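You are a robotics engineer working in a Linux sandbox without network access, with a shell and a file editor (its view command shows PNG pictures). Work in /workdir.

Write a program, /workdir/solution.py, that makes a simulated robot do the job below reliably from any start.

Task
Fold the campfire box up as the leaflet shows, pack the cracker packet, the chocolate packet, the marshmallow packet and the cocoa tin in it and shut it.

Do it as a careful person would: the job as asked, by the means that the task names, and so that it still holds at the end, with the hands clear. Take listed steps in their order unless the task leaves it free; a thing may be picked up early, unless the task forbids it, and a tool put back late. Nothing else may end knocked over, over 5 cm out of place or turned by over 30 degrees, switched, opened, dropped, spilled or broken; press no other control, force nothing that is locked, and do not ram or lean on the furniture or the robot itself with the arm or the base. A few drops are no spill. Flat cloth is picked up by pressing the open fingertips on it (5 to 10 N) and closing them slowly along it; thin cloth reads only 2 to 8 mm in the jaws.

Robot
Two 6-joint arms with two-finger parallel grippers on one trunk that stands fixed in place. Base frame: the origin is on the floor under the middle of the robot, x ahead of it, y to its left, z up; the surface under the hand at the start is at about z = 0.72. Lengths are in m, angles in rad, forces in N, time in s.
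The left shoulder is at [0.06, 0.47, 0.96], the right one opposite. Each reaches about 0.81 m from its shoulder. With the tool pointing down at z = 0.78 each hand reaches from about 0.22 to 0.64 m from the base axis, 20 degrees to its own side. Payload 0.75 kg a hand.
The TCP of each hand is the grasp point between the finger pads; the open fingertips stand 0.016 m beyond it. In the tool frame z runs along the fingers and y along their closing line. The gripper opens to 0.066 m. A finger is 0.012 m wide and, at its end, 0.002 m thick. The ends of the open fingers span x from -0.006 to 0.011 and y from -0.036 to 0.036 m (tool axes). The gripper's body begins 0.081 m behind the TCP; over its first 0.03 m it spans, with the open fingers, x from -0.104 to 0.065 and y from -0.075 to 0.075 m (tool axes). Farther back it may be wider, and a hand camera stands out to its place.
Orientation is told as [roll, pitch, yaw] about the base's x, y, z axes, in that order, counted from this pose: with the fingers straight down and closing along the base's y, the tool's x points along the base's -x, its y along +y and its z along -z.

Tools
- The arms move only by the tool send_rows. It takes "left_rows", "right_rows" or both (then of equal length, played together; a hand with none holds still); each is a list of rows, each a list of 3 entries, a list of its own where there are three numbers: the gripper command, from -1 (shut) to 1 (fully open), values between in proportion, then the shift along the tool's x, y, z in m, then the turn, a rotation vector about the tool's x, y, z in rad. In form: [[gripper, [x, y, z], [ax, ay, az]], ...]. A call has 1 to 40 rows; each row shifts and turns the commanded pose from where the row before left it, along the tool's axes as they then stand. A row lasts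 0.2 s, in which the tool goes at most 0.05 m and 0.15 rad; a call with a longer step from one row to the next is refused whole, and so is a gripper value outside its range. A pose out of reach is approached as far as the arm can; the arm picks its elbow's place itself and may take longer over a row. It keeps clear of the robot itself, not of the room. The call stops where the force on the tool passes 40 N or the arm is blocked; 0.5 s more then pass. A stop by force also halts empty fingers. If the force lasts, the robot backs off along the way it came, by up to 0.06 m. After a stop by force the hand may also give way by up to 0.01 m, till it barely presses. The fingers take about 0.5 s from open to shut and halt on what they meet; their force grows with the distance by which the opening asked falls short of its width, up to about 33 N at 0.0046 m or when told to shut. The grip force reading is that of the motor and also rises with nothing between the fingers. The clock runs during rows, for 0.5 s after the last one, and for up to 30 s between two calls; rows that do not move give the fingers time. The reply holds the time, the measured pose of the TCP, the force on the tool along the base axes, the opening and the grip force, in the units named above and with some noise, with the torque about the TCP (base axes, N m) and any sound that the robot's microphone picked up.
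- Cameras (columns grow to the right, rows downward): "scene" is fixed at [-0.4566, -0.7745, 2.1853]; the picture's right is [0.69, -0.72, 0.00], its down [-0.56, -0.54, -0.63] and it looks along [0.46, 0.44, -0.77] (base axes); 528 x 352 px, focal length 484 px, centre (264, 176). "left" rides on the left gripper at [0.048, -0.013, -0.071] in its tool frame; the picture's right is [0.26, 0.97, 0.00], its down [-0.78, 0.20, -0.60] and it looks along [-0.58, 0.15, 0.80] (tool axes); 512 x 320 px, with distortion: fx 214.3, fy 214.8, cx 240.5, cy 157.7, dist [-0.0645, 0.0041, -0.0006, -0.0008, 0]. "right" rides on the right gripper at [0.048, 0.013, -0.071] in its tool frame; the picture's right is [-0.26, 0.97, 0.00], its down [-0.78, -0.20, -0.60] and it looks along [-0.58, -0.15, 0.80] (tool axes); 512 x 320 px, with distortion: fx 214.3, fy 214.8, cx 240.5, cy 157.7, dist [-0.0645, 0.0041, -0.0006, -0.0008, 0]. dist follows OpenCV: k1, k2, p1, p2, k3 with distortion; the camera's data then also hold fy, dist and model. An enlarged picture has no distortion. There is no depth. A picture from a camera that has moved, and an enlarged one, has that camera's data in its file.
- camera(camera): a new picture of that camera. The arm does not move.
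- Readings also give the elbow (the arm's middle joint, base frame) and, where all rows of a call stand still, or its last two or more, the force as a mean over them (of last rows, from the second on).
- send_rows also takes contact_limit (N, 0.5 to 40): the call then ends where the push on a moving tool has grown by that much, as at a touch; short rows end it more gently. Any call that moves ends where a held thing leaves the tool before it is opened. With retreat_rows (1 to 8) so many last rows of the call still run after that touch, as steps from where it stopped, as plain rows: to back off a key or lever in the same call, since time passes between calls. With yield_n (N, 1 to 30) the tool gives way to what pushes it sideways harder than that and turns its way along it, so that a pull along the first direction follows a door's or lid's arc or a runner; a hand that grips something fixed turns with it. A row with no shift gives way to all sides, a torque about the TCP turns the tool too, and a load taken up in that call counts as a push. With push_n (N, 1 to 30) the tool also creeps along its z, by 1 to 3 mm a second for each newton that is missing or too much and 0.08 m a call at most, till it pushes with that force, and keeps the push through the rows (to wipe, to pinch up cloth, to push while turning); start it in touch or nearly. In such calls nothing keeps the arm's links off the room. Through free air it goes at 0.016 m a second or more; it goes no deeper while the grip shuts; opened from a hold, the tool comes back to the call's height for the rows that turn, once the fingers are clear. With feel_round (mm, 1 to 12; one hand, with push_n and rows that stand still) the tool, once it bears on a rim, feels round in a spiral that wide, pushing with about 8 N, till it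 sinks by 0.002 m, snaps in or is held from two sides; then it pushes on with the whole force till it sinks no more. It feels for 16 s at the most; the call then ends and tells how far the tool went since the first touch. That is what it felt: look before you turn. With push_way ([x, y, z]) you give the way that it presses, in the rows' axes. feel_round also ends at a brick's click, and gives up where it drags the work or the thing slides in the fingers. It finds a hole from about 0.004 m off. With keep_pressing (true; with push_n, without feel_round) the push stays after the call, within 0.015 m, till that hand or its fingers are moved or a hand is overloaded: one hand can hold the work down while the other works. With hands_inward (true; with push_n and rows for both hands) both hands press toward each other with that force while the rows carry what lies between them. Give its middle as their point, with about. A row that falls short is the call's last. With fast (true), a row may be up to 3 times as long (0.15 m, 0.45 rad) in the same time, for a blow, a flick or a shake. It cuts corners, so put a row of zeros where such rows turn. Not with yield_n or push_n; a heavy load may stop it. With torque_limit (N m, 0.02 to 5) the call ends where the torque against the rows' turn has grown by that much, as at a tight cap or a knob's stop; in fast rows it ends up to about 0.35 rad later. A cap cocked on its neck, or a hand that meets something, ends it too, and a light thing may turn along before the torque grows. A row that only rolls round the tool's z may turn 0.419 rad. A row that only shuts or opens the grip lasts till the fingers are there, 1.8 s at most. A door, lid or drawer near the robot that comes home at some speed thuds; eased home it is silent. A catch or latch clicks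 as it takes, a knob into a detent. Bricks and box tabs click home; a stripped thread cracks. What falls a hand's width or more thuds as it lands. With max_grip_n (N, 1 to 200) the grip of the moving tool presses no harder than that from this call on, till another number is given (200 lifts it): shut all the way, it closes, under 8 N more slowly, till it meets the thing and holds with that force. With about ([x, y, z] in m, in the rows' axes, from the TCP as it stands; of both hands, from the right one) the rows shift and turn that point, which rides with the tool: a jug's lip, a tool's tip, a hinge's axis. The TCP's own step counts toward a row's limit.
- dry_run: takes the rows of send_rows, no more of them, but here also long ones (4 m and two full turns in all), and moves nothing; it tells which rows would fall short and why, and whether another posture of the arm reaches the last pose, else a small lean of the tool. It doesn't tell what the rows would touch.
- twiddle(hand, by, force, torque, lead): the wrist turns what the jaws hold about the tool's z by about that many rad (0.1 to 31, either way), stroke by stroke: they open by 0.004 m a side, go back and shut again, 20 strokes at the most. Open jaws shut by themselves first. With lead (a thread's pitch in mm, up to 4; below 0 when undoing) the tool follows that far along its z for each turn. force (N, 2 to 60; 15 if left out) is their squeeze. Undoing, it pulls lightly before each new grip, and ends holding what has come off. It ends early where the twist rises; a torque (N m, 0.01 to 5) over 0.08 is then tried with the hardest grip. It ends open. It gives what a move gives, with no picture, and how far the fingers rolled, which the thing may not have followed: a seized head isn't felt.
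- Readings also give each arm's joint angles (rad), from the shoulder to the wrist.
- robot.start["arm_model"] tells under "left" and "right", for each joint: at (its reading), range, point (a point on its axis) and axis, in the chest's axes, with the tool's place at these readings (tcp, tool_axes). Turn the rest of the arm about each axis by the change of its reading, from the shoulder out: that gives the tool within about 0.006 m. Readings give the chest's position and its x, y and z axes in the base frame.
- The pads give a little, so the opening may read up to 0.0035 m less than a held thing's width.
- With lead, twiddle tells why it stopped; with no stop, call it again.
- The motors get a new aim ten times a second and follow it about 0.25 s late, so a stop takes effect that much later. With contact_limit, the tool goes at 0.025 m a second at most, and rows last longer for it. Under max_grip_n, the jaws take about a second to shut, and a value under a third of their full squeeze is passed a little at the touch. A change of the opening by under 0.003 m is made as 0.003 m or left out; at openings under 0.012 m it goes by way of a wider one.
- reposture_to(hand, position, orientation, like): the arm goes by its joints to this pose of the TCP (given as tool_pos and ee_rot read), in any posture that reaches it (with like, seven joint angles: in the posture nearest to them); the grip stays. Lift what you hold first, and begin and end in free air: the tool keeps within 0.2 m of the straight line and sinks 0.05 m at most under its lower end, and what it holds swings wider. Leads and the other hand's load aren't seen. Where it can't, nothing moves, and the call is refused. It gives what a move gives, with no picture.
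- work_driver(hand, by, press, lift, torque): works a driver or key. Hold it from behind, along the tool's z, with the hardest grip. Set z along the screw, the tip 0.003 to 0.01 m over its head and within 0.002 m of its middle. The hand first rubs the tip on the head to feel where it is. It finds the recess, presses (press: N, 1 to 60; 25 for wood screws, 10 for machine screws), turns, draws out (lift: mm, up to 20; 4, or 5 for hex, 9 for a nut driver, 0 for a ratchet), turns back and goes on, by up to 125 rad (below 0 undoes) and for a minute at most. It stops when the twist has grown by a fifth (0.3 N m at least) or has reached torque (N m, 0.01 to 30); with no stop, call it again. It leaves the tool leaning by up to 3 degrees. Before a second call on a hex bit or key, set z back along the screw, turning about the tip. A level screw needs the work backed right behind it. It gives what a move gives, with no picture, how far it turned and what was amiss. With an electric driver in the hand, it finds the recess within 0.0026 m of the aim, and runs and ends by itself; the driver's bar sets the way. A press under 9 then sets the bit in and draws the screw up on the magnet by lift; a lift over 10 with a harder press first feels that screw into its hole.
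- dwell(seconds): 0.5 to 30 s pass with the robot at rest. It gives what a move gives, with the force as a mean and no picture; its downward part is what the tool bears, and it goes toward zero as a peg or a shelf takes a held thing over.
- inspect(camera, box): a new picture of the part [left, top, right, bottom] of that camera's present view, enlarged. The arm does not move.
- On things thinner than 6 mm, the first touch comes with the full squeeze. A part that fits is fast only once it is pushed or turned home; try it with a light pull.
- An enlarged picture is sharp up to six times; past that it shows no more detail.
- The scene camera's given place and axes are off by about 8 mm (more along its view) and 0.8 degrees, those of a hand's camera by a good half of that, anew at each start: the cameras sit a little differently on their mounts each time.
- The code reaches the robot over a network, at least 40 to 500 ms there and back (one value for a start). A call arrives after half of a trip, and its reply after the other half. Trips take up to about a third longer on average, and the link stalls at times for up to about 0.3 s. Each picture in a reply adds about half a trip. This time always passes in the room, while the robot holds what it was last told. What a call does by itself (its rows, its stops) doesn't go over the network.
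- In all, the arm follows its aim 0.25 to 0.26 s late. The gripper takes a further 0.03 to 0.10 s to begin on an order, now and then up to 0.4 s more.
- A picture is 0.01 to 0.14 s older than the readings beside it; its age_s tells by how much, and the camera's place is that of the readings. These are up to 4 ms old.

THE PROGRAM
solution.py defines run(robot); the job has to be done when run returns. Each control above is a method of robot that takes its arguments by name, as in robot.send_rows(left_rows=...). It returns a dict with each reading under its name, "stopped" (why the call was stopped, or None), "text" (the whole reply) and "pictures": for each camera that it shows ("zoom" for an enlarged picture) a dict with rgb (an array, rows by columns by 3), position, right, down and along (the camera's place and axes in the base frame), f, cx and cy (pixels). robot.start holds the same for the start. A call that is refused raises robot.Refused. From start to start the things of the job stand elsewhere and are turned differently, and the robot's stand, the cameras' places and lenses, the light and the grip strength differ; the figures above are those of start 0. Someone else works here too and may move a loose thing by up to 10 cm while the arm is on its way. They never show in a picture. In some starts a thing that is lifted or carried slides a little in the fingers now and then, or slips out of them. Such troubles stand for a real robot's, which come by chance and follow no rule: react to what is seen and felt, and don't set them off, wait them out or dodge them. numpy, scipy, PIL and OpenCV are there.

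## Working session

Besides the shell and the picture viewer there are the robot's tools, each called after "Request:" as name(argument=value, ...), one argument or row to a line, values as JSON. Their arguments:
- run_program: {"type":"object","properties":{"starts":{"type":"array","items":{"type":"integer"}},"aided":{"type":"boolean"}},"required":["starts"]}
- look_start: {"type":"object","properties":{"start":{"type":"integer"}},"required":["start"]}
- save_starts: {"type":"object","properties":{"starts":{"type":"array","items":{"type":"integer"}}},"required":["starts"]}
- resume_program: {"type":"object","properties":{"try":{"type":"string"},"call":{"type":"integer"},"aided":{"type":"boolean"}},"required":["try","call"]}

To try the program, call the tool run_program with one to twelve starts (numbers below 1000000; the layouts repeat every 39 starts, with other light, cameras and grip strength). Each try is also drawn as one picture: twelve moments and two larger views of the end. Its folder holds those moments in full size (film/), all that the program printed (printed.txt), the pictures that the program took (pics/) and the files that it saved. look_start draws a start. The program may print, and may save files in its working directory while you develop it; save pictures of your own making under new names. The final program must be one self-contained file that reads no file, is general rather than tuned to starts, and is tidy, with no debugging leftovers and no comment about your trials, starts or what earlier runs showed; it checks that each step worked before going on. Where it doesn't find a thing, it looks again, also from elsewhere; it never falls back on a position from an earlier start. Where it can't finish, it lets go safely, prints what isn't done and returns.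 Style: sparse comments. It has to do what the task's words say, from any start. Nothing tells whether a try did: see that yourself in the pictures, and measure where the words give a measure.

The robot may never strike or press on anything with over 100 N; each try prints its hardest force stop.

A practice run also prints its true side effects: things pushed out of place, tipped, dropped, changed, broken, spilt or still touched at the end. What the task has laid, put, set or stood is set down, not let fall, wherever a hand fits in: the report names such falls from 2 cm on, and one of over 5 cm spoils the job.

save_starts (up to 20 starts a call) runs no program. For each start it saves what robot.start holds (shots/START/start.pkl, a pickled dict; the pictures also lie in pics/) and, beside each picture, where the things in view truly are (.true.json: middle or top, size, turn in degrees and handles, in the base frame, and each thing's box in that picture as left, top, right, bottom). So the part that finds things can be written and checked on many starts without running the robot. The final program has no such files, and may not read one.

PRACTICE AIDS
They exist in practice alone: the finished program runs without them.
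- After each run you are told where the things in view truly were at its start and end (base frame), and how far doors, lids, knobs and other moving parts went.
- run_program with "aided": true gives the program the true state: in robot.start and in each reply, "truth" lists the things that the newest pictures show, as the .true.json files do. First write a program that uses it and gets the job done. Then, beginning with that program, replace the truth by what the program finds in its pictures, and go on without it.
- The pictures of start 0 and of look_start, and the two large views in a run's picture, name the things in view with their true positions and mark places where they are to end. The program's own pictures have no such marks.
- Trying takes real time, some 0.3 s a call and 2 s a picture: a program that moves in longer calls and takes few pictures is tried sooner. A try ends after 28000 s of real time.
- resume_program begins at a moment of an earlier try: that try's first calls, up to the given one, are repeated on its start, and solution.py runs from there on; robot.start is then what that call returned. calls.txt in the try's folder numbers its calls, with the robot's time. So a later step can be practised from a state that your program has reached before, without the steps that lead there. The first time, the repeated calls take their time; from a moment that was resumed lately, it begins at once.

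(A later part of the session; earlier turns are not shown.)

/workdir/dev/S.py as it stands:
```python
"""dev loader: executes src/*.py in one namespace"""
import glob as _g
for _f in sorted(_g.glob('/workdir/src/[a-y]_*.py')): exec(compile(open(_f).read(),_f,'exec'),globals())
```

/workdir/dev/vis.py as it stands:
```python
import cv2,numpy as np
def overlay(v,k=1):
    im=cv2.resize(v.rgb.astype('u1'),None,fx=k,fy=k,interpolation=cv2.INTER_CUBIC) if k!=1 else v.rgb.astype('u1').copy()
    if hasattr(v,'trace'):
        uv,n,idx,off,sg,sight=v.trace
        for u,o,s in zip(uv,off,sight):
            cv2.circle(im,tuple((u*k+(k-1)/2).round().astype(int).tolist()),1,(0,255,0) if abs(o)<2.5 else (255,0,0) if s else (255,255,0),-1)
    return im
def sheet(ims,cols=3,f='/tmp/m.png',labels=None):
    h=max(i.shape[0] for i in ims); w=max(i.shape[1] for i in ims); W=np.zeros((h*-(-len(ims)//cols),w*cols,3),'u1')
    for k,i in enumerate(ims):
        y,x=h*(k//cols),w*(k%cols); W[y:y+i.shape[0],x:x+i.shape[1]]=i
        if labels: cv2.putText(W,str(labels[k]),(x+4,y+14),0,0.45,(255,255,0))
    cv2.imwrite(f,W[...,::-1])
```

```bash
cd /workdir && cat src/g_rig.py src/i_scout.py
```

```text
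class Stopped(Failed):
    pass


class Slipped(Stopped):
    pass


class Rig:
    def __init__(self, robot):
        self.robot, self.world, self.reply = robot, World(), robot.start
        self.arms = {hand: Arm(hand, robot.start, self.world) for hand in HANDS}
        self.gain = {camera: np.ones(3) for camera in (None, *HANDS)}
        self.scene = View(robot.start['pictures']['scene'], self.gain[None])
        self.unsure, self.out, self.clicks = set(self.arms.values()), set(), 0

    def take(self, reply):
        self.reply = reply
        self.clicks += reply['text'].partition('heard:')[2].split('\n')[0].count('click')
        for arm in self.arms.values():
            arm.read(reply)

    def other(self, arm):
        return self.arms[HANDS[arm.name == 'left']]

    def vet(self, paths):
        for k in range(len(next(iter(paths.values()))) - 1, -1, -2):
            poses = [paths[hand][k][:3] if hand in paths else (*arm.pose(), arm.grip) for hand, arm in self.arms.items()]
            if gap(*poses) < 0.003:
                raise Failed('the hands would meet')
        for hand, path in paths.items():
            q = self.arms[hand].aim
            for p, R, _, _ in path:
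                q = self.arms[hand].solve(p, R, q)
                if (q < LOW).any() or (q > HIGH).any():
                    raise Failed(f'the {hand} arm cannot reach that far')

    def go(self, moves, step=0.03, turn=0.09, **options):
        """Plays {arm: waypoints}; a waypoint is (tip, axes, grip, push), where None or nothing keeps the last."""
        paths = {arm.name: arm.path(points, step, turn) for arm, points in moves.items()}
        count = max(map(len, paths.values()))
        paths = {hand: path + path[-1:] * (count - len(path)) for hand, path in paths.items()}
        self.vet(paths)
        for first in range(0, count, 40):
            self.send(moves, {f'{hand}_rows': self.arms[hand].rows(path[first:first + 40]) for hand, path in paths.items()}, options)

    def send(self, arms, rows, options):
        try:
            self.take(self.robot.send_rows(**rows, **options))
            trouble = self.reply['stopped'] or ('out of reach' in self.reply['text'] and 'out of reach')
        except self.robot.Refused as refusal:
            trouble = str(refusal)
        if trouble:
            for arm in arms:
                arm.sync(arm.q.copy())
            self.unsure |= set(arms)
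            if 'held thing' not in trouble:
                raise Stopped(trouble)
            for arm in set(self.arms.values()) - set(arms):
                self.bear_down(arm)
            raise Slipped(trouble)

    def bear_down(self, arm):
        """A hand that holds the box down gives way at the other's stop, so its push is built up again."""
        for _ in range(4):
            if arm.push[2] < -8 and arm.force[2] < 1 - arm.push[2]:
                self.unsure.add(arm)
                self.go({arm: [(arm.pose(arm.aim)[0] - UP * 0.003,)]})

    def grip(self, arm, opening, most=200):
        arm.grip = jaws(opening)
        self.send([arm], {f'{arm.name}_rows': [[arm.grip, [0, 0, 0], [0, 0, 0]]]}, {'max_grip_n': most})

    def trace(self, moves, most=0.012, persist=True, limit=np.inf, **options):
        """Goes through the poses one by one, leading each arm by as much as its load holds it back."""
        lead = dict.fromkeys(moves, FREE)
        for poses in zip(*moves.values()):
            with suppress(*[Slipped] * persist):
                self.go({arm: [(pose[0] + lead[arm], *pose[1:])] for arm, pose in zip(moves, poses)}, 0.008, **options)
            for arm, pose in zip(moves, poses):
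                lead[arm] = np.clip(lead[arm] + 0.7 * (pose[0] - arm.pose()[0]), -most, most)
                if np.linalg.norm(arm.force) > limit:
                    raise Stopped('something is in the way')

    def reset(self, arm):
        """Makes the commanded pose known again; the hand has to be in free air."""
        p, R = arm.kin.fk(arm.q)
        q = arm.q
        with suppress(self.robot.Refused):
            self.take(self.robot.reposture_to(hand=arm.name, position=(p - TIP * R[:, 2]).tolist(),
                                              orientation=Rotation.from_matrix(R @ DOWN_AXES).as_euler('xyz').tolist(),
                                              like=np.insert(q * arm.sign, 2, 0).tolist()))
            arm.way = np.clip(arm.way + (arm.q - q) / 0.002, -1, 1)
            arm.sync(q)
            self.unsure.discard(arm)

    def above(self, arm, p, R, grip, clear):
        p = p + UP * max(0, TABLE + clear - hand_points(p, R, grip)[:, 2].min())
        inward = unit((arm.kin.S - p) * [1, 1, 0])
        options = [p + inward * d for d in (0, 0.02, 0.04, 0.07, 0.1)]
        return max(options, key=lambda o: min(arm.room([(o, R, grip)]), 0.05))

    def travel(self, arm, p, R, grip=None, clear=0.11):
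        """Up till the hand clears this height, over by the joints, and down."""
        grip = arm.grip if grip is None else grip
        self.out.add(arm)
        here, axes = arm.pose(arm.aim)
        points = [(self.above(arm, here, axes, arm.grip, clear), axes, None, FREE)]
        if arm in self.unsure:
            self.go({arm: points})
            self.reset(arm)
        for aside in (0, 0.08, 0.16, None):
            if aside is None:
                raise Failed('no way past the other hand')
            route, via = list(points), self.above(arm, p + (0, aside * arm.side, 0), R, grip, clear)
            a, b = arm.solve(*points[0][:2], arm.aim), arm.solve(via, R)
            for q in np.linspace(a, b, int(np.abs(b - a).max() / 0.07) + 2)[1:]:
                tip, axes = arm.pose(q)
                route.append((tip + UP * max(0, TABLE + clear - hand_points(tip, axes, grip)[:, 2].min()), axes, grip))
            route += [(self.above(arm, p, R, grip, clear), R), (p, R)]
            other = self.other(arm)
            if min(gap(pose, (*other.pose(), other.grip)) for pose in arm.path(route, 0.04, 0.12)[2:]) > 0.008:
                break
        self.go({arm: route}, 0.04, 0.12)
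        if np.linalg.norm(arm.pose()[0] - p) > 0.009:
            self.reset(arm)
            self.go({arm: [(p + UP * 0.01, R), (p, R)]}, 0.01)

    def parking(self, arm):
        """A pose off the work where the arm hides the least of the table from the scene camera."""
        spots = np.mgrid[0.27:0.58:0.05, -0.4:0.41:0.05, TABLE:TABLE + 0.1].reshape(3, -1).T
        rays, options = unit(spots - self.scene.eye), []
        for x, y, z in ((0.32, 0.47, 0.93), (0.3, 0.58, 0.93), (0.45, 0.55, 0.93), (0.52, 0.53, 0.93), (0.07, 0.2, 0.95)):
            p = np.array([x, y * arm.side, z])
            out = unit((p - arm.kin.S) * [1, 1, 0])
            R = frame(out * 0.3 - UP, -out)
            joints = np.vstack([arm.kin.chain(arm.solve(p, R))[2][1:4], p]) - self.scene.eye
            links = np.vstack([np.linspace(a, b, 8) for a, b in zip(joints, joints[1:])])
            hidden = np.linalg.norm(np.cross(links[:, None], rays), axis=2).min(0) < 0.06
            options.append((hidden @ (0.5 - np.abs(spots[:, 1])) + 0.5 * (x < 0.2) + x, p, R))
        return min(options, key=lambda o: o[0])[1:]

    def park(self, arm, clear=0.11):
        self.travel(arm, *self.parking(arm), None, clear)
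        self.out.discard(arm)

    def park_all(self):
        for arm in [arm for arm in self.arms.values() if arm in self.out]:
            self.park(arm)

    def alone(self, arm):
        if self.other(arm) in self.out:
            self.park(self.other(arm))

    def withdraw(self, arm, wider=0, by=0.05):
        p, R = arm.pose()
        self.go({arm: [(p, R, jaws(arm.opening + wider), FREE), (p + unit(UP - 2 * R[:, 2]) * by,)]}, 0.015)

    def look(self, arm):
        picture, mount = self.robot.camera(camera=arm.name)['pictures'][arm.name], self.world.mount
        view = View(picture, self.gain[arm.name], arm.name, arm.q)
        if arm.name not in mount:
            offset, turn, misfit = find_mount(view, *arm.kin.fk(arm.q), arm.opening / 1000)
            if misfit > 0.8:
                return None
            mount[arm.name] = offset, turn
        fingers = hand_shape(round(arm.opening))[0][4:] + (TIP_X, 0, 0)
        view.mask([np.maximum(corners(box), (-1, -1, -0.07)) for box in fingers], mount[arm.name])
        return view

    def overview(self, centre, radius):
        camera = self.world.camera(self.scene)
        uv, r = self.scene.project(centre, camera), radius * self.scene.f / np.linalg.norm(centre - camera[0])
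        size = np.array(self.scene.rgb.shape[1::-1])
        box = np.r_[np.clip(uv - r, 0, size - 20), np.clip(uv + r, 20, size)].astype(int).tolist()
        view = View(self.robot.inspect(camera='scene', box=box)['pictures']['zoom'], self.gain[None])
        cube = corners([[-0.04] * 3, [0.04] * 3])
        for arm in self.arms.values():
            (p, R), joints = arm.pose(), arm.kin.chain(arm.q)[2][1:4]
            view.mask([np.vstack([a + cube, b + cube]) for a, b in zip(joints, joints[1:])]
                      + [corners(box) @ R.T + p for box in hand_shape(round(arm.opening))[0]], self.world.camera(view))
        return view
class Scout(Rig):
    def survey(self):
        world = self.world
        self.out = set(self.arms.values())
        self.locate('box')
        self.balance(self.whole_box())
        self.lidward = 1 if world.way(0, 1)[1] > 0 else -1
        self.lid_arm, self.front_arm = [self.arms[hand] for hand in HANDS[::self.lidward]]
        for arm in self.arms.values():
            self.calibrate(arm)
            view = self.look_from(*self.lookouts(np.array([0.4, 0.45 * arm.side]))[0], clear=0.15)
            for name in ITEMS:
                if view and not world[name].any():
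                    world.find(view, name)
            self.park(arm)
        world.see(self.whole_box())
        self.locate('leaflet', *[name for name in ITEMS if not world[name].any()])

    def calibrate(self, arm):
        """Views of the blank from several attitudes tell the errors of the arm and its camera."""
        good = 0
        for yaw, lean, height in ((0, 15, 0.15), (70, 0, 0.11), (-60, 25, 0.11), (0, 0, 0.08), (35, 30, 0.09)):
            options = []
            for y in range(0, 200, 40):
                spot = self.world.point(0, 140 + y if arm is self.lid_arm else -y) + UP * height
                spot[0] = np.clip(spot[0], 0.33, 0.43)
                out = unit((spot - arm.kin.S) * [1, 1, 0])
                for more in (0, 12, -12):
                    pose = spot, tilted(out, lean + more, rz(rad(yaw)) @ -out), 1
                    options.append((y / 4000 + abs(more) / 500, arm, [pose], pose))
            self.travel(arm, *roomiest(options), clear=0.07)
            view = self.look(arm)
            if view and self.world.see(view):
                good += 1
                self.balance(view, 1 / good)
        if good < 3:
            raise Failed(f'the {arm.name} camera does not make out the blank')

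    def balance(self, view, weight=1.0):
        """Takes the camera's colour cast from how the flat card shows."""
        points = np.array([self.world.point(x, y) for x in range(-70, 71, 10) for y in range(-170, 290, 10)])
        rgb = sample(view.rgb, view.project(points, self.world.camera(view)))
        red, blue, _ = hues(rgb[looks_like('box', rgb)])
        if len(red) > 50:
            self.gain[view.hand] *= np.exp(weight * np.array([0.22 - np.median(red), 0, -0.32 - np.median(blue)]))
        print('NOTE gain', view.hand, len(red), self.gain[view.hand].round(2))  # dev

    def lookouts(self, place):
        """Arms and poses for a view from above, those that show this place best first."""
        options = [(arm, np.array([x, y * arm.side, 1.0]), R, 1) for arm in self.arms.values()
                   for x, y, R in ((0.24, 0.4, DOWN_AXES), (0.38, 0.44, DOWN_AXES), (0.54, 0.38, DOWN_AXES),
                                   (0.25, 0.18, ry(0.15) @ DOWN_AXES), (0.44, 0.2, DOWN_AXES))]
        return sorted(options, key=lambda o: np.linalg.norm(o[1][:2] + (0.12, 0) - place[:2]))

    def look_from(self, arm, *pose, clear=0.27):
        self.alone(arm)
        self.travel(arm, *pose, clear=clear)
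        return self.look(arm)

    def whole_box(self):
        return self.overview(self.world.point(0, 75), 0.33)

    def locate(self, *things):
        """Looks with the scene camera, and for what that doesn't show with the hands' cameras."""
        world = self.world
        self.park_all()
        view = self.overview(np.array([0.4, 0, TABLE]), 0.45 if things == ('box',) else 0.6)
        missing = [thing for thing in things if not world.find(view, thing)]
        if things == ('box',) and not missing:
            world.see(self.whole_box())
        last = missing[-1] in world.at and world[missing[-1]].any() if missing else False
        for lookout in self.lookouts(world[missing[-1]] if last else np.array([0.5, 0.0])):
            if not missing:
                return
            view = self.look_from(*lookout)
            missing = [thing for thing in missing if view is None or not world.find(view, thing)]
        if set(missing) - {'leaflet'}:
            raise Failed('cannot find the ' + ', '.join(missing))

    def sighted(self, arm, crease=None, angles=(None,), drift=0.003):
        """Looks for the box with the hand's camera, then the scene's; False if it is not where the hand was sent for."""
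        world, expected, creases = self.world, self.world['box'], [crease] * (crease is not None)
        for look in (lambda: self.look(arm), self.whole_box)[arm is None:]:
            view = look()
            for spread, least in ((drift, 0.88), (0.02, 0.85), (0.04, 0.8)):
                if world.choose(view, 'box', [partial(world.suppose, creases, [a], 6, spread) for a in angles], least):
                    if view.hand and spread > 0.01 and world.refutes(self.whole_box()):
                        break
                    return (np.abs(world['box'] - expected) < (0.015, 0.015, 0.08)).all()
        self.locate('box')
        return False

    def confirm(self, arm, drift=0.003):
        if not self.sighted(arm, drift=drift):
            raise Failed('the box has moved')

    def overlook(self, end):
        """A view along the box from above its front (-1) or its back (1)."""
        arm, way = (self.lid_arm, self.front_arm)[end < 0], self.world.way(0, -end)
        poses = [(lean, (self.world.point(0, end * (125 - 2 * lean), 170), tilted(way, lean, -way), -1)) for lean in (0, -10, 10, 20)]
        return self.look_from(arm, *roomiest([(abs(lean) / 500, arm, [pose], pose) for lean, pose in poses]), clear=0.12)

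    def vacant(self, view, panel, most, **angles):
        """Whether at most this share of card shows where the panel would be if the creases stood at these angles."""
        world, camera = self.world, self.world.camera(view)
        folds = [rad(angles.get(kind_of(crease), world.angle(crease))) for crease in CREASES]
        solid, p, R = dict(zip(PANELS, pose_panels(world['box'], folds)))[panel]
        uv = view.project(np.vstack([solid.points * k + solid.points.mean(0) * (1 - k) for k in (0.9, 0.7, 0.4)]) @ R.T + p, camera)
        near = [covered(world.solids('box'), camera[0], view.rays(uv + d, camera)) for d in product((-3, 3), repeat=2)]
        rgb = sample(view.rgb, uv)[~np.any(near, 0)]
        print('NOTE vacant', panel, (rgb.max(1) > 32).sum(), looks_like('table', rgb).sum(), looks_like('box', rgb).sum())  # dev
        return looks_like('box', rgb).sum() <= most * (rgb.max(1) > 32).sum()

    def obstacles(self, *but, **angles):
        """Points on all that stands up from the table."""
        world = self.world
        folds = [rad(angles.get(crease, world.angle(crease))) for crease in CREASES]
        solids = [*zip(PANELS, pose_panels(world['box'], folds)), *[(name, *world.solids(name)) for name in ITEMS]]
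        points = np.vstack([edge_points([solid for name, solid in solids if name not in but]), world.leaflet])
        return points[points[:, 2] > TABLE + 0.012]
```

```bash
cd /workdir && cat src/f_arm.py && cat dev/build.py && cat dev/st
```

```text
@lru_cache(None)
def hand_shape(opening_mm):
    """The hand as boxes [low, high] in tool axes from the fingertips, and as points."""
    boxes = [[-20, -76, -118, 20, 76, -88], [38, -14, -112, 66, 14, -82], [-116, -26, -158, -38, 26, -108],
             [-42, -40, -216, 42, 40, -118]]
    half = opening_mm / 2
    for near, far, x0, x1, thick in ((0, 8, -4, 10, 5), (8, 20, -11, 13, 10), (20, 45, -20, 20, 20), (45, 88, -28, 28, 26)):
        boxes += [[x0, half, -far, x1, half + thick, -near], [x0, -half - thick, -far, x1, -half, -near]]
    boxes = np.array(boxes, float).reshape(-1, 2, 3) / 1000 - (TIP_X, 0, 0)
    grids = [np.meshgrid(*[np.linspace(a, b, int((b - a) / 0.025) + 2) for a, b in zip(*box)]) for box in boxes]
    return boxes, np.vstack([np.stack(grid, -1).reshape(-1, 3) for grid in grids])


def hand_points(p, R, grip):
    return hand_shape(round(33 * (grip + 1) / 4) * 4)[1] @ R.T + p


def clearance(pose, points):
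    p, R, grip = pose[:3]
    boxes, local = hand_shape(round(33 * (grip + 1) / 4) * 4)[0], ((points - p) @ R)[:, None]
    return np.linalg.norm(np.maximum(boxes[:, 0] - local, local - boxes[:, 1]).clip(0), axis=2).min(initial=1)


def gap(one, other):
    return min(clearance(one, hand_points(*other[:3])), clearance(other, hand_points(*one[:3])))


def jaws(mm):
    return float(np.clip(mm / 33 - 1, -1, 1))


FREE = np.zeros(3)


class Arm:
    """Turns paths of (tip, axes, grip, push) into rows, leading the soft joints by their sag, friction and load."""

    def __init__(self, name, start, world):
        self.name, self.world = name, world
        self.side = 1 if name == 'left' else -1
        self.sign = np.array([-1, 1, 1, -1, 1, -1.0]) if name == 'left' else np.ones(6)
        self.kin = world.kin[name] = Kin(np.add(start['chest position'], [0.06, 0.47 * self.side, 0]))
        self.way, self.grip = np.zeros(6), 1.0
        self.read(start)
        self.sync(self.q + self.lead(self.q, FREE))

    def read(self, reply):
        value = lambda key: np.array(reply[f'{self.name}_{key}'], float)
        R = Rotation.from_euler('xyz', value('ee_rot')).as_matrix() @ DOWN_AXES
        self.q = self.kin.ik(value('tool_pos') + TIP * R[:, 2], R, value('joint angles')[[0, 1, 3, 4, 5, 6]] * self.sign)
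        self.force, self.torque = value('ft_force'), value('torque')
        self.opening, self.squeeze = 1000 * float(value('opening')), float(value('finger_force'))

    def asked(self):
        return 33 * (self.grip + 1)

    def lead(self, q, push):
        motion, weight = self.kin.levers(q)
        friction = np.abs(weight - motion @ push / 20) * [0, 27, 23, 0, 0, 0] + [2.5, 1, 2, 3, 3, 3]
        return (weight * [0, -38, -37, -30, -65, 0] + self.way * friction) / 1000 + motion @ push / STIFFNESS

    def sync(self, command):
        self.command, self.aim, self.push = command, self.q.copy(), FREE
        self.bias = command - self.q - self.lead(self.q, FREE)

    def pose(self, q=None):
        return self.kin.true(self.q if q is None else q, self.world[self.name])

    def solve(self, p, R, near=None):
        return self.kin.solve(p, R, self.world[self.name], near)

    def room(self, poses):
        """The least room, in rad, to the joint limits, the straight wrist and the robot's own platform."""
        least, q = 1, None
        for p, R, grip, *_ in poses:
            q, points = self.solve(p, R, q), hand_points(p, R, grip)
            platform = np.maximum(points[:, 0] - 0.183, points[:, 2] - 0.85).min()
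            least = min(least, (q - LOW).min(), (HIGH - q).min(), HIGH[1] - 0.04 - q[1], q[4] - 0.25, 10 * platform)
            if least <= 0:
                break
        return least

    def path(self, waypoints, step, turn):
        last, out = (*self.pose(self.aim), self.grip, self.push), []
        for point in waypoints:
            new = [old if value is None else value for old, value in zip(last, (*point, None, None, None))]
            shift, spin, more = new[0] - last[0], rotvec(last[1].T @ new[1]), new[3] - last[3]
            count = int(max(np.linalg.norm(v) / most for v, most in ((shift, step), (spin, turn), (more, 4)))) + 1
            out += [(last[0] + shift * t, last[1] @ rv(spin * t), new[2], last[3] + more * t)
                    for t in np.arange(1, count + 1) / count]
            last = new
        return out

    def rows(self, path):
        rows = []
        for p, R, grip, push in path:
            q = self.solve(p, R, self.aim)
            loading = self.kin.levers(q)[0] @ (push - self.push) / STIFFNESS
            self.way = np.clip(self.way + (q - self.aim + 0.3 * loading) / 0.002, -1, 1)
            self.aim, self.push, self.grip, self.bias = q, push, grip, 0.7 * self.bias
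            goal = q + self.lead(q, push) + self.bias
            shift, spin = self.step(goal)
            over = max(np.linalg.norm(shift) / 0.047, np.linalg.norm(spin) / 0.14)
            if over > 1:
                goal = self.command + (goal - self.command) / over
                shift, spin = self.step(goal)
            self.command = goal
            rows.append([float(grip), shift.tolist(), spin.tolist()])
        return rows

    def step(self, goal):
        (p0, R0), (p1, R1) = self.kin.fk(self.command), self.kin.fk(goal)
        return R0.T @ (p1 - p0 - TIP * (R1[:, 2] - R0[:, 2])), rotvec(R0.T @ R1)
"""python dev/build.py final | dev [ck step]"""
import sys,glob
if sys.argv[1]=='final':
    parts=[''.join(l for l in open(f) if not l.rstrip().endswith('# dev')).strip('\n') for f in sorted(glob.glob('/workdir/src/[a-z]_*.py'))]
    out='\n\n\n'.join(parts)+'\n'
else:
    ck=sys.argv[2] if len(sys.argv)>2 else None; first=int(sys.argv[3]) if ck else 0; last=int(sys.argv[4]) if len(sys.argv)>4 else 8
    out=f'''import sys,os; sys.path.insert(0,'/workdir/dev')
import H
from H import *
def run(robot):
    resumed=robot.start['clock']>1
    j=start(robot,{ck!r} if resumed else None); guard(lambda:job(j,list(STEPS.values())[{first}*resumed:{last}]))
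def job(j,steps):
    for step in steps:
        trouble=j.attempt(step)
        if trouble: print('NOTE GAVE UP',step.__name__,trouble); return
        checkpoint(step.__name__); print('NOTE real',time.strftime('%H:%M:%S'),'clock',round(j.reply['clock']))
'''
open('/workdir/solution.py','w').write(out)
#!/bin/bash
for d in runs/$1_*; do echo -n "${d#runs/}: "; grep -E "NOTE (trouble|GAVE)|CHECKPOINT|Error" $d/out.txt | sed -E 's/CHECKPOINT //; s/NOTE //' | cut -c1-110 | tr '\n' ';'; echo; done
```

```bash
cd /workdir && ls runs | tail -20 && ls runs/092_start391 && ls runs/092_start391/film
```

```text
090_start32
090_start33
090_start34
090_start35
090_start36
090_start37
091_start29
092_start391
092_start393
092_start395
092_start396
092_start397
092_start399
092_start402
092_start403
092_start404
092_start405
092_start406
092_start408
093_start403
calls.txt
film
film.png
pics
printed.txt
solution.py
00_0s.png
01_54s.png
02_115s.png
03_185s.png
04_299s.png
05_466s.png
06_729s.png
07_921s.png
08_1136s.png
09_1400s.png
10_1817s.png
11_2159s.png
```

```bash
cd /workdir && cat dev/flat.py && python dev/flat.py 090 2>&1 | tail -70
```

```text
import re,sys,glob,collections,numpy as np
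rows=[]
for d in sorted(glob.glob('runs/08[1-9]_*/out.txt')+glob.glob('runs/09*/out.txt')):
    L=open(d).read().split('\n'); i=0; step=0
    while i<len(L):
        l=L[i]
        if l.startswith('CHECKPOINT'): step=l.split()[1]
        m=re.search(r' seat (\w) A\[(\S+) (\S+) (\S+)\] B',l)
        if m and float(m[4])<-2 and 'seat' not in L[i-1]:
            j=i; blk=[]
            while j<len(L) and 'VIEW' not in L[j]: blk.append(L[j]); j+=1
            ang=lambda s:dict((k,float(v)) for k,v in re.findall(r' (\w+)=(-?\d+)',s))
            keys={'make_room':['ls','rs'],'lock_front':['llw','rlw','lf'],'tuck_ears':['wt']}.get(step,[])
            a0=ang(blk[0]); pre=None; first=None
            for k,b in enumerate(blk):
                m2=re.search(r' move \w A\[(\S+) (\S+) (\S+)\]',b)
                if m2 and float(m2[3])>5: pre=blk[k-1]; first=b; break
            if pre and keys:
                g=re.search(r'A\[(\S+) (\S+)\] B\[(\S+) (\S+)\] o(\S+) S(\d+) Fz(\S+)',pre)
                ks=[k for k in keys if a0.get(k,0)<6]
                top=max([ang(b).get(k,0) for b in blk for k in ks if ang(b).get(k,0)<80]+[0])
                tz=min(float(re.search(r'B\[\S+ (\S+)\]',b)[1]) for b in blk if ' seat ' in b)
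                F=re.search(r'F\[(\S+) (\S+) (\S+)\]',first)
                if g: rows.append((d.split('/')[1],step,float(g[1]),float(g[3]),float(g[4])-tz,float(g[2])-float(g[4]),int(g[6]),float(g[7]),float(F[1]),top,m[1]))
            i=j
        i+=1
import pickle; pickle.dump(rows,open('/tmp/flat.pkl','wb'))
for step in ('make_room','lock_front'):
    R=[r for r in rows if r[1]==step]; A=np.array([r[2:10] for r in R]); ok=A[:,-1]>=22
    print(step,len(R),ok.mean().round(2))
    for name,col,bins in (('heel',0,[-30,-20,-17,-14,-12,-10,-8,0]),('toe u',1,[0,38,40,41,42,43,48,49,50,51,52,60]),('toe z',2,[-2,0.3,0.6,0.9,1.3,2,5]),('dz',3,[-3,1,1.8,2.2,2.6,3,6]),('S',4,[0,6,10,12,14,16,18,30]),('Fz',5,[0,18,21,23,25,40]),('Fu',6,[-20,0,3,6,9,12,30])):
        print('  ',name,' '.join('[%g:%g) %d/%d'%(a,b,ok[(A[:,col]>=a)&(A[:,col]<b)].sum(),((A[:,col]>=a)&(A[:,col]<b)).sum()) for a,b in zip(bins,bins[1:]) if ((A[:,col]>=a)&(A[:,col]<b)).any()))
    c=collections.defaultdict(list)
    for r in R: c[r[0]].append(int(r[9]))
    print('  ',{k[1:].replace('_start',':'):v for k,v in c.items() if len(v)>3+(step=='lock_front')*2})
make_room 196 0.43
   heel [-14:-12) 19/28 [-12:-10) 49/116 [-10:-8) 14/34 [-8:0) 3/18
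   toe u [43:48) 2/8 [48:49) 26/42 [49:50) 48/124 [50:51) 7/20 [51:52) 2/2
   toe z [-2:0.3) 17/23 [0.3:0.6) 20/50 [0.6:0.9) 29/62 [0.9:1.3) 16/47 [1.3:2) 3/14
   dz [1:1.8) 6/27 [1.8:2.2) 26/69 [2.2:2.6) 37/77 [2.6:3) 12/17 [3:6) 4/6
   S [6:10) 2/3 [10:12) 24/38 [12:14) 36/82 [14:16) 12/41 [16:18) 10/28 [18:30) 1/4
   Fz [18:21) 5/7 [21:23) 29/60 [23:25) 42/95 [25:40) 9/34
   Fu [0:3) 1/3 [3:6) 7/9 [6:9) 17/28 [9:12) 18/70 [12:30) 42/86
   {'81:27': [1, 1, 39, 1, 15, 43], '81:3': [22, 1, 14, 41], '81:38': [1, 2, 14, 1, 12, 1, 12, 39], '81:7': [14, 40, 23, 0], '82:1': [43, 0, 0, 42], '82:15': [1, 1, 0, 1, 1, 1, 1, 0, 1, 0, 26, 1, 1, 1, 42], '82:20': [0, 0, 13, 42, 41], '82:3': [1, 13, 11, 42, 43], '82:38': [13, 1, 15, 48, 43], '82:9': [46, 1, 1, 44], '83:10': [1, 23, 13, 38], '83:17': [1, 1, 13, 42, 0, 35], '83:21': [0, 1, 1, 13, 22, 36], '83:22': [0, 41, 15, 13, 11, 44], '83:23': [13, 1, 1, 1, 1, 1, 0, 1, 1, 1, 0, 0, 1, 0, 14, 0, 15, 15, 44, 13, 0, 12, 0, 0, 1, 40], '83:25': [13, 39, 1, 43], '83:8': [0, 14, 12, 0, 14, 13, 12, 14, 13, 15, 45, 0, 15, 1, 43], '90:28': [14, 14, 36, 15, 39], '90:35': [42, 1, 8, 1, 32]}
lock_front 155 0.68
   heel [-30:-20) 15/18 [-20:-17) 67/89 [-17:-14) 21/40 [-14:-12) 3/7 [-12:-10) 0/1
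   toe u [0:38) 0/5 [38:40) 3/7 [40:41) 31/43 [41:42) 65/89 [42:43) 7/11
   toe z [-2:0.3) 7/9 [0.3:0.6) 33/35 [0.6:0.9) 40/49 [0.9:1.3) 25/45 [1.3:2) 1/17
   dz [1:1.8) 13/44 [1.8:2.2) 43/56 [2.2:2.6) 40/43 [2.6:3) 10/11 [3:6) 0/1
   S [0:6) 0/1 [6:10) 0/2 [10:12) 22/31 [12:14) 62/81 [14:16) 9/16 [16:18) 12/21 [18:30) 1/3
   Fz [18:21) 5/5 [21:23) 27/40 [23:25) 49/72 [25:40) 25/38
   Fu [0:3) 2/4 [3:6) 7/16 [6:9) 16/21 [9:12) 26/38 [12:30) 55/76
   {'83:0': [41, 1, 0, 40, 0, 0, 0, 48], '83:2': [50, 1, 0, 48, 0, 15, 28], '83:23': [49, 17, 51, 0, 0, 16, 48, 0], '90:28': [48, 1, 0, 0, 0, 16, 0, 0, 1, 28]}
```

```bash
cd /workdir && cat dev/H.py && cat dev/sub.py dev/fl dev/pic.py
```

```text
"""dev harness: loads src, logs every move and every view to out.txt"""
import sys,os,pickle,inspect,time,re
HIDE=None
sys.path.insert(0,'/workdir/dev')
import S
from S import *
from vis import overlay
J=None
def truth(): return {t['name'].replace('campfire ',''):t for t in J.reply.get('truth',[])}
def angles():
    return ' '.join(sorted(f"{''.join(w[0] for w in t['name'].split()[2:])}={t['now']:.0f}" for t in J.reply.get('truth',[]) if abs(t.get('now',0))>0.5 and not (HIDE and re.search(HIDE,t['name']))))
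def boxtxt():
    b=truth().get('box')
    if not b: return ''
    w=J.world['box']; e=rz(-w[2])[:2,:2]@(np.array(b['centre'][:2])-w[:2])*1000
    return 'b[%.0f %.0f %.0f%s]'%(*e,np.degrees(wrap(rad(b['yaw'])-w[2])),' t%.0f'%b['tilt'] if b['tilt'] else '')
def caller():
    fr=[f for f in inspect.stack(0)[2:] if f.function not in('go','_go','<listcomp>','<lambda>')]
    st=next((f.frame.f_locals[k] for f in fr for k in ('self','s') if isinstance(f.frame.f_locals.get(k),Stance)),None)
    return fr[0].function+(':'+fr[1].function if fr[0].function in('travel','see','measure') else ''),st
N=[0]; TR={}
def notes(): return [l[:110] for l in J.reply['text'].split('\n') if not l.startswith(('left_','right_','left joints','right joints','chest','clock','stops so'))]
def short(c): return c if isinstance(c,str) else ('l' if c[1]<0 else 'r')+''.join(w[0] for w in c[0].split())
def install(job):
    global J
    J=job; sys.stdout=open('out.txt','w',buffering=1); os.makedirs('ov',exist_ok=True)
    go0,see0,match0=Rig.go,World.choose,World.match
    def _go(self,moves,*a,**k):
        err=None
        try: go0(self,moves,*a,**k)
        except Failed as e: err=e
        name,st=caller(); o='#%d %.0f %s'%(N[0],self.reply['clock'],name); B=rz(self.world['box'][2])
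        f=lambda v,d=0:' '.join('%.*f'%(d,x) for x in v)
        for arm in moves:
            if st and st.arm is arm:
                _,out,ax=st.frame(); T=(arm.torque-np.cross(TIP*arm.pose()[1][:,2],arm.force))@ax
                o+=' %s A[%s] B[%s] o%.1f S%.0f F[%.0f %.0f %.0f] T%.2f'%(arm.name[0],f(st.finger(),1),f(st.finger(1)[:2],1),arm.opening,self.reply[arm.name+'_finger_force'],arm.force@out,arm.force@ax,arm.force[2],T)
            else:
                p=arm.pose()[0]; o+=' %s[%s] e[%s] F[%s] o%.0f'%(arm.name[0],f((p-self.world.point(0,0))@B*1000),f((p-arm.pose(arm.aim)[0])@B*1000,1),f(arm.force@B),arm.opening)
        note=[l[:110] for l in self.reply['text'].split('\n') if not l.startswith(('left_','right_','left joints','right joints','chest','clock','stops so'))]
        print(o,angles(),boxtxt(),'ERR %s'%err if err else '',note or '')
        if err: raise err
    def _match(self,view,thing):
        r=match0(self,view,thing); k=r[2]**3/r[3]**2
        if k>=getattr(view,'bestk',-1): view.bestk=k; view.best=(r[2],r[2]/r[3]); cv2.imwrite('ov/%03d_%s.png'%(view.no,thing.split()[0]),overlay(view)[...,::-1])
        return r
    def report(view,ok,extra=''):
        w=J.world; print('  VIEW %d %s %s n%d %.2f'%(view.no,view.hand or 'scene','ok' if ok else 'BAD',*getattr(view,'best',(0,0))),extra,'|',angles(),boxtxt())
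    def _see(self,view,thing='box',*a,**k):
        view.bestk=-1; ok=see0(self,view,thing,*a,**k); t=truth().get(thing)
        if not ok and not os.path.exists('ov/%03d.pkl'%view.no):
            import copy; v=copy.copy(view); v.rgb=v.rgb.round().astype('u1'); pickle.dump((v,self,thing,TR),open('ov/%03d.pkl'%view.no,'wb'))
        report(view,ok,' '.join('%s=%.0f'%(short(c),self.angle(c)) for c in CREASES if abs(self.angle(c))>1.5) if thing=='box' else thing+(' err[%.0f %.0f %.0f]'%(*(self[thing][:2]-t['centre'][:2])*1000,np.degrees(wrap(2*(self[thing][2]-rad(t['yaw'])))/2)) if t else '')); return ok
    grip0=Rig.grip
    def _grip(self,arm,*a,**k):
        err=None
        try: grip0(self,arm,*a,**k)
        except Failed as e: err=e
        name,st=caller()
        print('#%d grip'%N[0],('A[%.1f %.1f] B[%.1f %.1f] '%(*st.finger()[:2],*st.finger(1)[:2]) if st else '')+'o%.1f S%.0f Fz%.0f'%(arm.opening,self.reply[arm.name+'_finger_force'],arm.force[2]),angles(),boxtxt(),'ERR %s'%err if err else '',notes() or '')
        if err: raise err
    Rig.grip=_grip
    init0=View.__init__
    def _init(self,*a,**k): init0(self,*a,**k); self.no=N[0]
    Rig.go,World.choose,World.match,View.__init__=_go,_see,_match,_init
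class Counted:
    def __init__(s,robot): s.r=robot; s.start=robot.start; s.Refused=robot.Refused
    def __getattr__(s,n):
        f=getattr(s.r,n)
        def g(**k):
            N[0]+=1; r=f(**k); TR.update({t['name']:t for t in r.get('truth',[])}); return r
        return g
def checkpoint(name):
    d={k:v for k,v in J.__dict__.items() if k not in('robot','reply')}
    pickle.dump((N[0],d),open('ck_%s.pkl'%name,'wb')); print('CHECKPOINT',name,N[0])
def start(robot,ck=None):
    job=Job.__new__(Job)
    if ck:
        N[0],d=pickle.load(open('/workdir/runs/'+ck,'rb')); job.__dict__.update(d); job.robot=Counted(robot); job.reply=robot.start; job.__dict__.setdefault('out',set()); job.__dict__.setdefault('gain',{c:np.ones(3) for c in (None,*HANDS)})
    else: job.__init__(Counted(robot))
    install(job); return job
def guard(f):
    import traceback
    try: f()
    except Exception: traceback.print_exc(file=sys.stdout)
def sub(f,a,b):
    f='/workdir/'+f; s=open(f).read(); assert s.count(a)==1,(f,a,s.count(a)); open(f,'w').write(s.replace(a,b))
def between(f,a,b,new):
    f='/workdir/'+f; s=open(f).read(); i=s.index(a); k=s.index(b,i+1) if b else len(s); open(f,'w').write(s[:i]+new+s[k:])
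#!/bin/bash
# dev/fl RUN_startS first last : filtered log lines by call number
awk -v a=$2 -v b=$3 '{ if (match($0,/^#[0-9]+/)) n=substr($0,2,RLENGTH-1)+0; if (n>=a && n<=b) print }' runs/$1/out.txt | sed -E 's/ e\[[^]]*\]//g; s/ (lbe|rbe|lfe|rfe|fw|iw|wt|front|top|inner|lw|rw|lf|llw|rlw)=[-0-9]+//g' | cut -c1-${4:-170}
import glob,cv2,numpy as np
def pic(run,call):
    cams=[int(l.split()[0]) for l in open(f'/workdir/runs/{run}/calls.txt') if l.split()[-1] in('camera','inspect')]
    fs=sorted((f for f in glob.glob(f'/workdir/runs/{run}/pics/*.png') if not f.split('/')[-1].startswith('000')),key=lambda f:int(f.split('/')[-1].split('_')[0]))
    assert len(fs)==len(cams),(len(fs),len(cams))
    return fs[cams.index(call)]
def grid(ims,cols=2,size=(512,320),out='/tmp/a.png'):
    ims=[cv2.resize(cv2.imread(i) if isinstance(i,str) else i,size) for i in ims]; ims+=[0*ims[0]]*(-len(ims)%cols)
    cv2.imwrite(out,np.vstack([np.hstack(ims[k:k+cols]) for k in range(0,len(ims),cols)]))
```

```bash
cd /workdir && grep -n "CHECKPOINT" runs/090_start28/out.txt; dev/fl 090_start28 745 860 150 | grep -v -E "travel|let_go"
```

```text
47:CHECKPOINT survey 37
104:CHECKPOINT make_room 92
487:CHECKPOINT raise_sides 478
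543:CHECKPOINT tuck_ears 529
659:CHECKPOINT lock_front 643
1256:CHECKPOINT crease_lid 1242
1441:CHECKPOINT fill 1413
1520:CHECKPOINT shut 1491
#746 1597 shift l A[-14.2 33.1 -0.2] B[8.6 33.0] o22.8 S0 F[6 12 2] T-0.22 ls=90 rs=90 b[1 -0 -0]  
#747 1599 shift l A[14.2 32.4 -0.3] B[16.2 32.3] o2.0 S20 F[-2 -6 9] T0.16 ls=90 rs=90 b[-13 14 -0]  
#748 1600 unpinch l A[-2.7 32.5 -0.2] B[-0.7 32.5] o2.0 S20 F[5 11 1] T-0.20 ls=90 rs=90 b[4 -1 0]  
#749 1603 unpinch l A[-17.6 75.3 -0.3] B[40.8 75.0] o58.4 S0 F[-2 -2 -4] T-0.02 ls=90 rs=90 b[4 -1 0]  
  VIEW 750 left ok n56 1.00 flap=54 ls=89 rs=89 | ls=90 rs=90 b[2 -1 -0]
  VIEW 752 left ok n83 0.99 flap=54 ls=89 rs=89 | ls=90 rs=90 b[3 -0 -0]
#753 1610 fold l[-104 232 29] F[4 -5 -4] o66 ls=90 rs=90 b[3 -0 -0]  
#754 1611 seat l A[-17.0 8.4 -3.6] B[48.8 4.2] o66.0 S0 F[-1 -1 4] T0.17 ls=90 rs=90 b[3 -0 -0]  
#755 1612 seat l A[-16.5 5.9 -3.8] B[49.3 1.6] o66.0 S0 F[2 2 16] T0.69 ls=90 rs=90 b[3 -0 -0]  
#756 1614 seat l A[-16.3 6.1 -4.1] B[49.3 1.5] o65.7 S0 F[2 2 28] T0.89 ls=90 rs=90 b[3 -0 -0]  
#757 1615 seat l A[-16.5 5.4 -3.4] B[49.4 1.5] o66.0 S0 F[4 5 25] T0.68 ls=90 rs=90 b[3 -0 -0]  
#758 1616 seat l A[-16.3 4.5 -2.7] B[49.3 1.4] o65.7 S0 F[2 2 21] T0.63 ls=90 rs=90 b[3 -0 -0]  
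#759 1617 seat l A[-16.3 4.1 -1.8] B[49.6 2.0] o66.0 S0 F[4 4 20] T-0.83 ls=90 rs=90 b[3 -0 -0]  
#760 1618 move l A[-16.3 4.1 -1.8] B[49.4 2.0] o65.7 S0 F[4 3 22] T-0.79 ls=90 rs=90 b[3 -0 -0]  
#761 grip A[-16.2 4.0] B[44.1 2.1] o60.4 S0 Fz21 ls=90 rs=90 b[3 -0 -0]  
#762 1621 move l A[-16.2 3.9 -1.8] B[41.2 2.1] o57.4 S0 F[6 4 22] T-0.79 ls=90 rs=90 b[2 -0 -0]  
#763 grip A[-16.2 3.8] B[40.8 2.0] o57.1 S9 Fz24 ls=90 rs=90 b[3 -0 -0]  
#764 1629 move l A[-16.6 4.2 9.5] B[35.8 12.9] o53.1 S0 F[4 4 21] T-0.81 ls=90 rs=90 b[2 -0 -0]  
#765 grip A[-15.5 4.5] B[30.8 12.0] o46.9 S0 Fz17 ls=90 rs=90 b[2 1 -0]  
  VIEW 769 left ok n124 0.98 flap=54 ls=89 rs=89 | ls=90 rs=90 b[2 -1 -0]
#770 1639 fold l[-105 233 33] F[0 -1 3] o66 ls=90 rs=90 b[2 -1 -0]  
#771 1640 seat l A[-15.5 8.8 -3.8] B[50.4 4.4] o66.0 S0 F[-1 -1 4] T0.18 ls=90 rs=90 b[2 -1 -0]  
#772 1642 seat l A[-15.0 5.9 -3.9] B[50.8 1.5] o66.0 S0 F[-1 1 18] T0.82 ls=90 rs=90 b[2 -1 -0]  
#773 1643 seat l A[-14.9 6.2 -4.2] B[50.9 1.3] o66.0 S0 F[3 3 31] T1.01 ls=90 rs=90 b[2 -1 -0]  
#774 1644 seat l A[-14.8 5.5 -3.6] B[50.8 1.4] o65.7 S0 F[3 5 26] T0.66 ls=90 rs=90 b[2 -1 -0]  
#775 1646 seat l A[-14.9 4.6 -2.9] B[50.7 1.3] o65.7 S0 F[2 4 22] T0.57 ls=90 rs=90 b[2 -1 -0]  
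#776 1646 seat l A[-15.0 4.0 -2.4] B[50.7 1.3] o65.7 S0 F[2 2 18] T-0.51 ls=90 rs=90 b[2 -1 -0]  
#777 1648 move l A[-14.9 4.0 -2.2] B[50.7 1.4] o65.7 S0 F[4 4 23] T-0.83 ls=90 rs=90 b[2 -1 -0]  
#778 grip A[-14.3 4.0] B[44.1 1.9] o58.4 S0 Fz23 ls=90 rs=90 b[2 -1 -0]  
#779 1650 move l A[-14.2 4.1 -1.8] B[43.8 2.3] o58.1 S0 F[5 4 22] T-0.85 ls=90 rs=90 b[2 -1 -0]  
#780 grip A[-13.7 4.1] B[41.6 2.5] o55.4 S13 Fz24 ls=90 rs=90 b[2 -1 -0]  
#781 1657 move l A[-13.7 4.1 -1.6] B[41.7 2.6] o55.4 S13 F[3 3 26] T-0.69 ls=90 rs=90 b[2 -1 -0]  
#782 grip A[-13.5 4.1] B[41.5 2.3] o55.1 S16 Fz27 ls=90 rs=90 b[2 -1 -0]  
#783 1664 move l A[-13.4 4.1 9.5] B[35.7 12.3] o49.8 S0 F[4 4 21] T-0.71 ls=90 rs=90 b[1 -1 -0]  
#784 grip A[-12.6 4.3] B[31.4 11.6] o44.6 S0 Fz18 ls=90 rs=90 b[1 -1 -0]  
  VIEW 788 left ok n117 0.97 flap=54 ls=89 rs=89 | ls=90 rs=90 b[2 -0 -0]
#789 1675 fold l[-103 234 30] F[-2 1 2] o66 ls=90 rs=90 b[2 -0 -0]  
#790 1677 seat l A[-19.4 8.9 -3.9] B[46.5 4.4] o66.0 S0 F[-1 -1 3] T0.08 ls=90 rs=90 b[2 -0 -0]  
#791 1678 seat l A[-19.2 6.0 -3.9] B[46.6 1.5] o66.0 S0 F[1 1 14] T0.64 ls=90 rs=90 b[2 -0 -0]  
#792 1680 seat l A[-19.0 5.9 -3.9] B[46.6 1.4] o65.7 S0 F[4 4 30] T0.81 ls=90 rs=90 b[2 -0 -0]  
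#793 1681 seat l A[-19.0 5.1 -3.4] B[46.6 1.3] o65.7 S0 F[3 3 24] T0.65 ls=90 rs=90 b[2 -0 -0]  
#794 1682 seat l A[-19.1 4.3 -2.5] B[46.5 1.4] o65.7 S0 F[3 4 22] T0.58 ls=90 rs=90 b[2 -0 -0]  
#795 1683 seat l A[-19.2 4.0 -2.1] B[46.7 1.5] o66.0 S0 F[4 5 23] T-0.98 ls=90 rs=90 b[2 -0 -0]  
#796 1684 move l A[-19.3 3.9 -1.8] B[46.4 1.8] o65.7 S0 F[6 5 22] T-0.88 ls=90 rs=90 b[2 -0 -0]  
#797 grip A[-19.2 4.0] B[40.9 1.9] o60.1 S5 Fz20 ls=90 rs=90 b[2 -0 -0]  
#798 1686 move l A[-19.2 3.9 -1.8] B[40.8 2.0] o60.1 S6 F[7 5 21] T-0.82 ls=90 rs=90 b[2 -0 -0]  
#799 grip A[-19.3 3.9] B[40.8 2.1] o60.1 S9 Fz22 ls=90 rs=90 b[2 -0 -0]  
#800 1693 move l A[-19.3 4.0 -1.8] B[40.7 2.0] o60.1 S10 F[-1 -1 24] T-0.51 ls=90 rs=90 b[2 -0 -0]  
#801 grip A[-19.2 4.0] B[40.8 2.0] o60.1 S10 Fz24 ls=90 rs=90 b[2 -0 -0]  
#802 1696 move l A[-18.9 4.1 9.4] B[32.9 12.7] o52.5 S0 F[2 2 18] T-0.69 ls=90 rs=90 b[2 -0 -0]  
#803 grip A[-17.4 4.1] B[27.5 11.3] o45.5 S0 Fz14 ls=90 rs=90 b[1 -0 -0]  
  VIEW 807 left ok n105 0.97 flap=54 ls=89 rs=89 | ls=90 rs=90 b[1 -2 -0]
#808 1707 fold l[-101 236 55] F[-2 1 2] o66 ls=90 rs=90 b[1 -2 -0]  
#809 1709 seat l A[-20.5 18.6 -0.2] B[45.2 18.4] o65.7 S0 F[-0 -1 2] T0.15 ls=90 rs=90 b[1 -2 -0]  
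#810 1710 seat l A[-18.5 8.8 -0.3] B[47.2 8.5] o65.7 S0 F[-2 -1 2] T0.17 ls=90 rs=90 b[1 -2 -0]  
#811 1711 seat l A[-17.0 4.0 -0.1] B[48.0 3.9] o65.0 S0 F[7 5 12] T-0.22 ls=90 rs=90 b[1 -2 -0]  
#812 1713 seat l A[-17.5 3.9 -0.2] B[47.5 3.7] o65.0 S0 F[4 2 26] T-0.94 ls=90 rs=90 b[2 -2 -0]  
#813 1714 seat l A[-17.7 4.0 -0.2] B[47.6 3.8] o65.3 S0 F[5 4 22] T-0.91 ls=90 rs=90 b[2 -2 -0]  
#814 1715 move l A[-17.7 4.0 -0.2] B[47.0 3.8] o64.7 S0 F[5 4 22] T-0.78 ls=90 rs=90 b[2 -2 -0]  
#815 grip A[-17.4 4.0] B[41.3 3.8] o58.7 S1 Fz20 ls=90 rs=90 b[2 -2 -0]  
#816 1718 move l A[-17.5 3.9 -0.1] B[41.2 3.9] o58.7 S1 F[8 7 23] T-0.82 ls=90 rs=90 b[2 -2 -0]  
#817 grip A[-17.7 3.9] B[41.0 4.1] o58.7 S9 Fz21 ls=90 rs=90 b[2 -2 -0]  
#818 1725 move l A[-17.6 4.3 9.5] B[33.5 12.8] o51.8 S0 F[4 3 16] T-0.58 ls=90 rs=90 b[2 -2 -0]  
#819 grip A[-16.9 4.2] B[28.9 11.8] o46.5 S0 Fz16 ls=90 rs=90 b[1 -2 -0]  
#820 1728 move l A[-17.4 4.2 18.4] B[25.5 18.5] o45.2 S0 F[7 5 23] T-0.68 ls=90 rs=90 b[1 -2 -0]  
#821 grip A[-16.7 4.3] B[19.6 16.7] o38.3 S0 Fz18 ls=90 rs=90 b[1 -2 -0]  
#822 1731 move l A[-16.8 3.9 26.7] B[16.2 20.5] o37.0 S0 F[9 6 24] T-0.59 ls=90 rs=90 b[1 -2 -0]  
#823 grip A[-16.0 4.2] B[9.7 17.0] o28.7 S0 Fz15 ls=90 rs=90 b[1 -2 -0]  
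#824 1734 move l A[-16.7 4.1 37.9] B[4.7 20.8] o27.1 S0 F[9 7 24] T-0.48 ls=90 rs=90 b[1 -2 -0]  
#825 grip A[-16.0 4.4] B[-1.1 15.8] o18.8 S0 Fz14 ls=90 rs=90 b[0 -2 -0]  
  VIEW 829 left ok n103 0.94 flap=54 ls=89 rs=89 | ls=90 rs=90 b[1 -3 -1]
#830 1747 fold l[-102 234 56] F[2 -1 2] o66 ls=90 rs=90 b[1 -3 -1]  
#831 1749 seat l A[-17.3 16.7 -0.3] B[48.4 16.3] o65.7 S0 F[-2 -1 3] T0.18 ls=90 rs=90 b[1 -3 -1]  
#832 1750 seat l A[-16.9 9.5 -0.3] B[48.8 9.1] o65.7 S0 F[-2 0 3] T0.18 ls=90 rs=90 b[1 -3 -1]  
#833 1752 seat l A[-15.9 3.9 -0.1] B[49.8 3.8] o65.7 S0 F[3 3 9] T-0.11 ls=90 rs=90 b[1 -3 -1]  
#834 1753 seat l A[-16.2 3.7 -0.3] B[49.1 3.3] o65.3 S0 F[4 4 26] T-0.94 ls=90 rs=90 b[2 -3 -1]  
#835 1754 seat l A[-16.2 3.7 -0.3] B[49.1 3.3] o65.3 S0 F[4 4 21] T-0.94 ls=90 rs=90 b[2 -3 -1]  
#836 1756 move l A[-16.3 3.7 -0.3] B[49.0 3.4] o65.3 S0 F[6 4 24] T-0.69 ls=90 rs=90 b[2 -3 -1]  
#837 grip A[-15.9 4.0] B[42.8 3.7] o58.7 S0 Fz22 ls=90 rs=90 b[2 -3 -1]  
#838 1758 move l A[-16.0 4.0 -0.2] B[42.4 3.8] o58.4 S0 F[7 6 20] T-0.76 ls=90 rs=90 b[2 -3 -1]  
#839 grip A[-16.2 3.7] B[41.2 3.6] o57.4 S7 Fz20 ls=90 rs=90 b[1 -3 -1]  
#840 1765 move l A[-16.1 3.7 -0.1] B[41.3 3.6] o57.4 S7 F[2 1 18] T-0.49 ls=90 rs=90 b[1 -3 -1]  
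#841 grip A[-16.1 3.8] B[41.3 3.7] o57.4 S6 Fz17 ls=90 rs=90 b[1 -3 -1]  
#842 1772 move l A[-16.1 3.7 -0.1] B[41.3 3.6] o57.4 S7 F[1 0 20] T-0.39 ls=90 rs=90 b[1 -3 -1]  
#843 grip A[-16.1 3.7] B[41.3 3.6] o57.4 S6 Fz19 ls=90 rs=90 b[1 -3 -1]  
#844 1775 move l A[-16.1 4.0 9.2] B[33.5 12.0] o50.2 S0 F[3 5 14] T-0.59 ls=90 rs=90 b[1 -3 -1]  
#845 grip A[-14.9 4.4] B[29.1 11.7] o44.6 S0 Fz11 ls=90 rs=90 b[1 -3 -1]  
#846 1777 move l A[-15.2 4.0 18.5] B[25.5 17.6] o42.9 S0 F[7 6 22] T-0.68 ls=90 rs=90 b[1 -3 -1]  
#847 grip A[-14.9 4.2] B[18.3 15.5] o35.0 S0 Fz17 ls=90 rs=90 b[0 -3 -1]  
#848 1780 move l A[-15.2 4.2 26.5] B[15.2 19.3] o34.0 S0 F[7 6 20] T-0.51 ls=90 rs=90 b[0 -3 -1]  
#849 grip A[-14.7 4.1] B[9.6 16.2] o27.1 S0 Fz15 ls=90 rs=90 b[0 -3 -1]  
#850 1783 move l A[-14.9 4.4 37.9] B[5.4 20.2] o25.7 S0 F[8 7 22] T-0.44 ls=90 rs=90 b[0 -3 -1]  
#851 grip A[-14.0 4.3] B[-0.9 14.4] o16.5 S0 Fz16 ls=90 rs=90 b[0 -3 -1]  
  VIEW 855 left ok n108 0.89 flap=54 ls=89 rs=89 | ls=90 rs=90 b[2 -3 -1]
#856 1796 fold l[-101 234 57] F[2 -1 2] o66 ls=90 rs=90 b[2 -3 -1]  
#857 1798 seat l A[-18.0 22.2 -0.3] B[47.7 21.9] o65.7 S0 F[-1 -1 3] T0.17 ls=90 rs=90 b[2 -3 -1]  
#858 1800 seat l A[-17.0 9.2 -0.2] B[48.7 9.0] o65.7 S0 F[-0 -0 3] T0.14 ls=90 rs=90 b[2 -3 -1]  
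#859 1801 seat l A[-16.7 4.1 -0.2] B[48.6 3.9] o65.3 S0 F[5 4 6] T-0.02 ls=90 rs=90 b[2 -3 -1]  
#860 1803 seat l A[-17.4 3.9 -0.3] B[47.9 3.5] o65.3 S0 F[3 3 21] T-0.79 ls=90 rs=90 b[2 -4 -1]  
```

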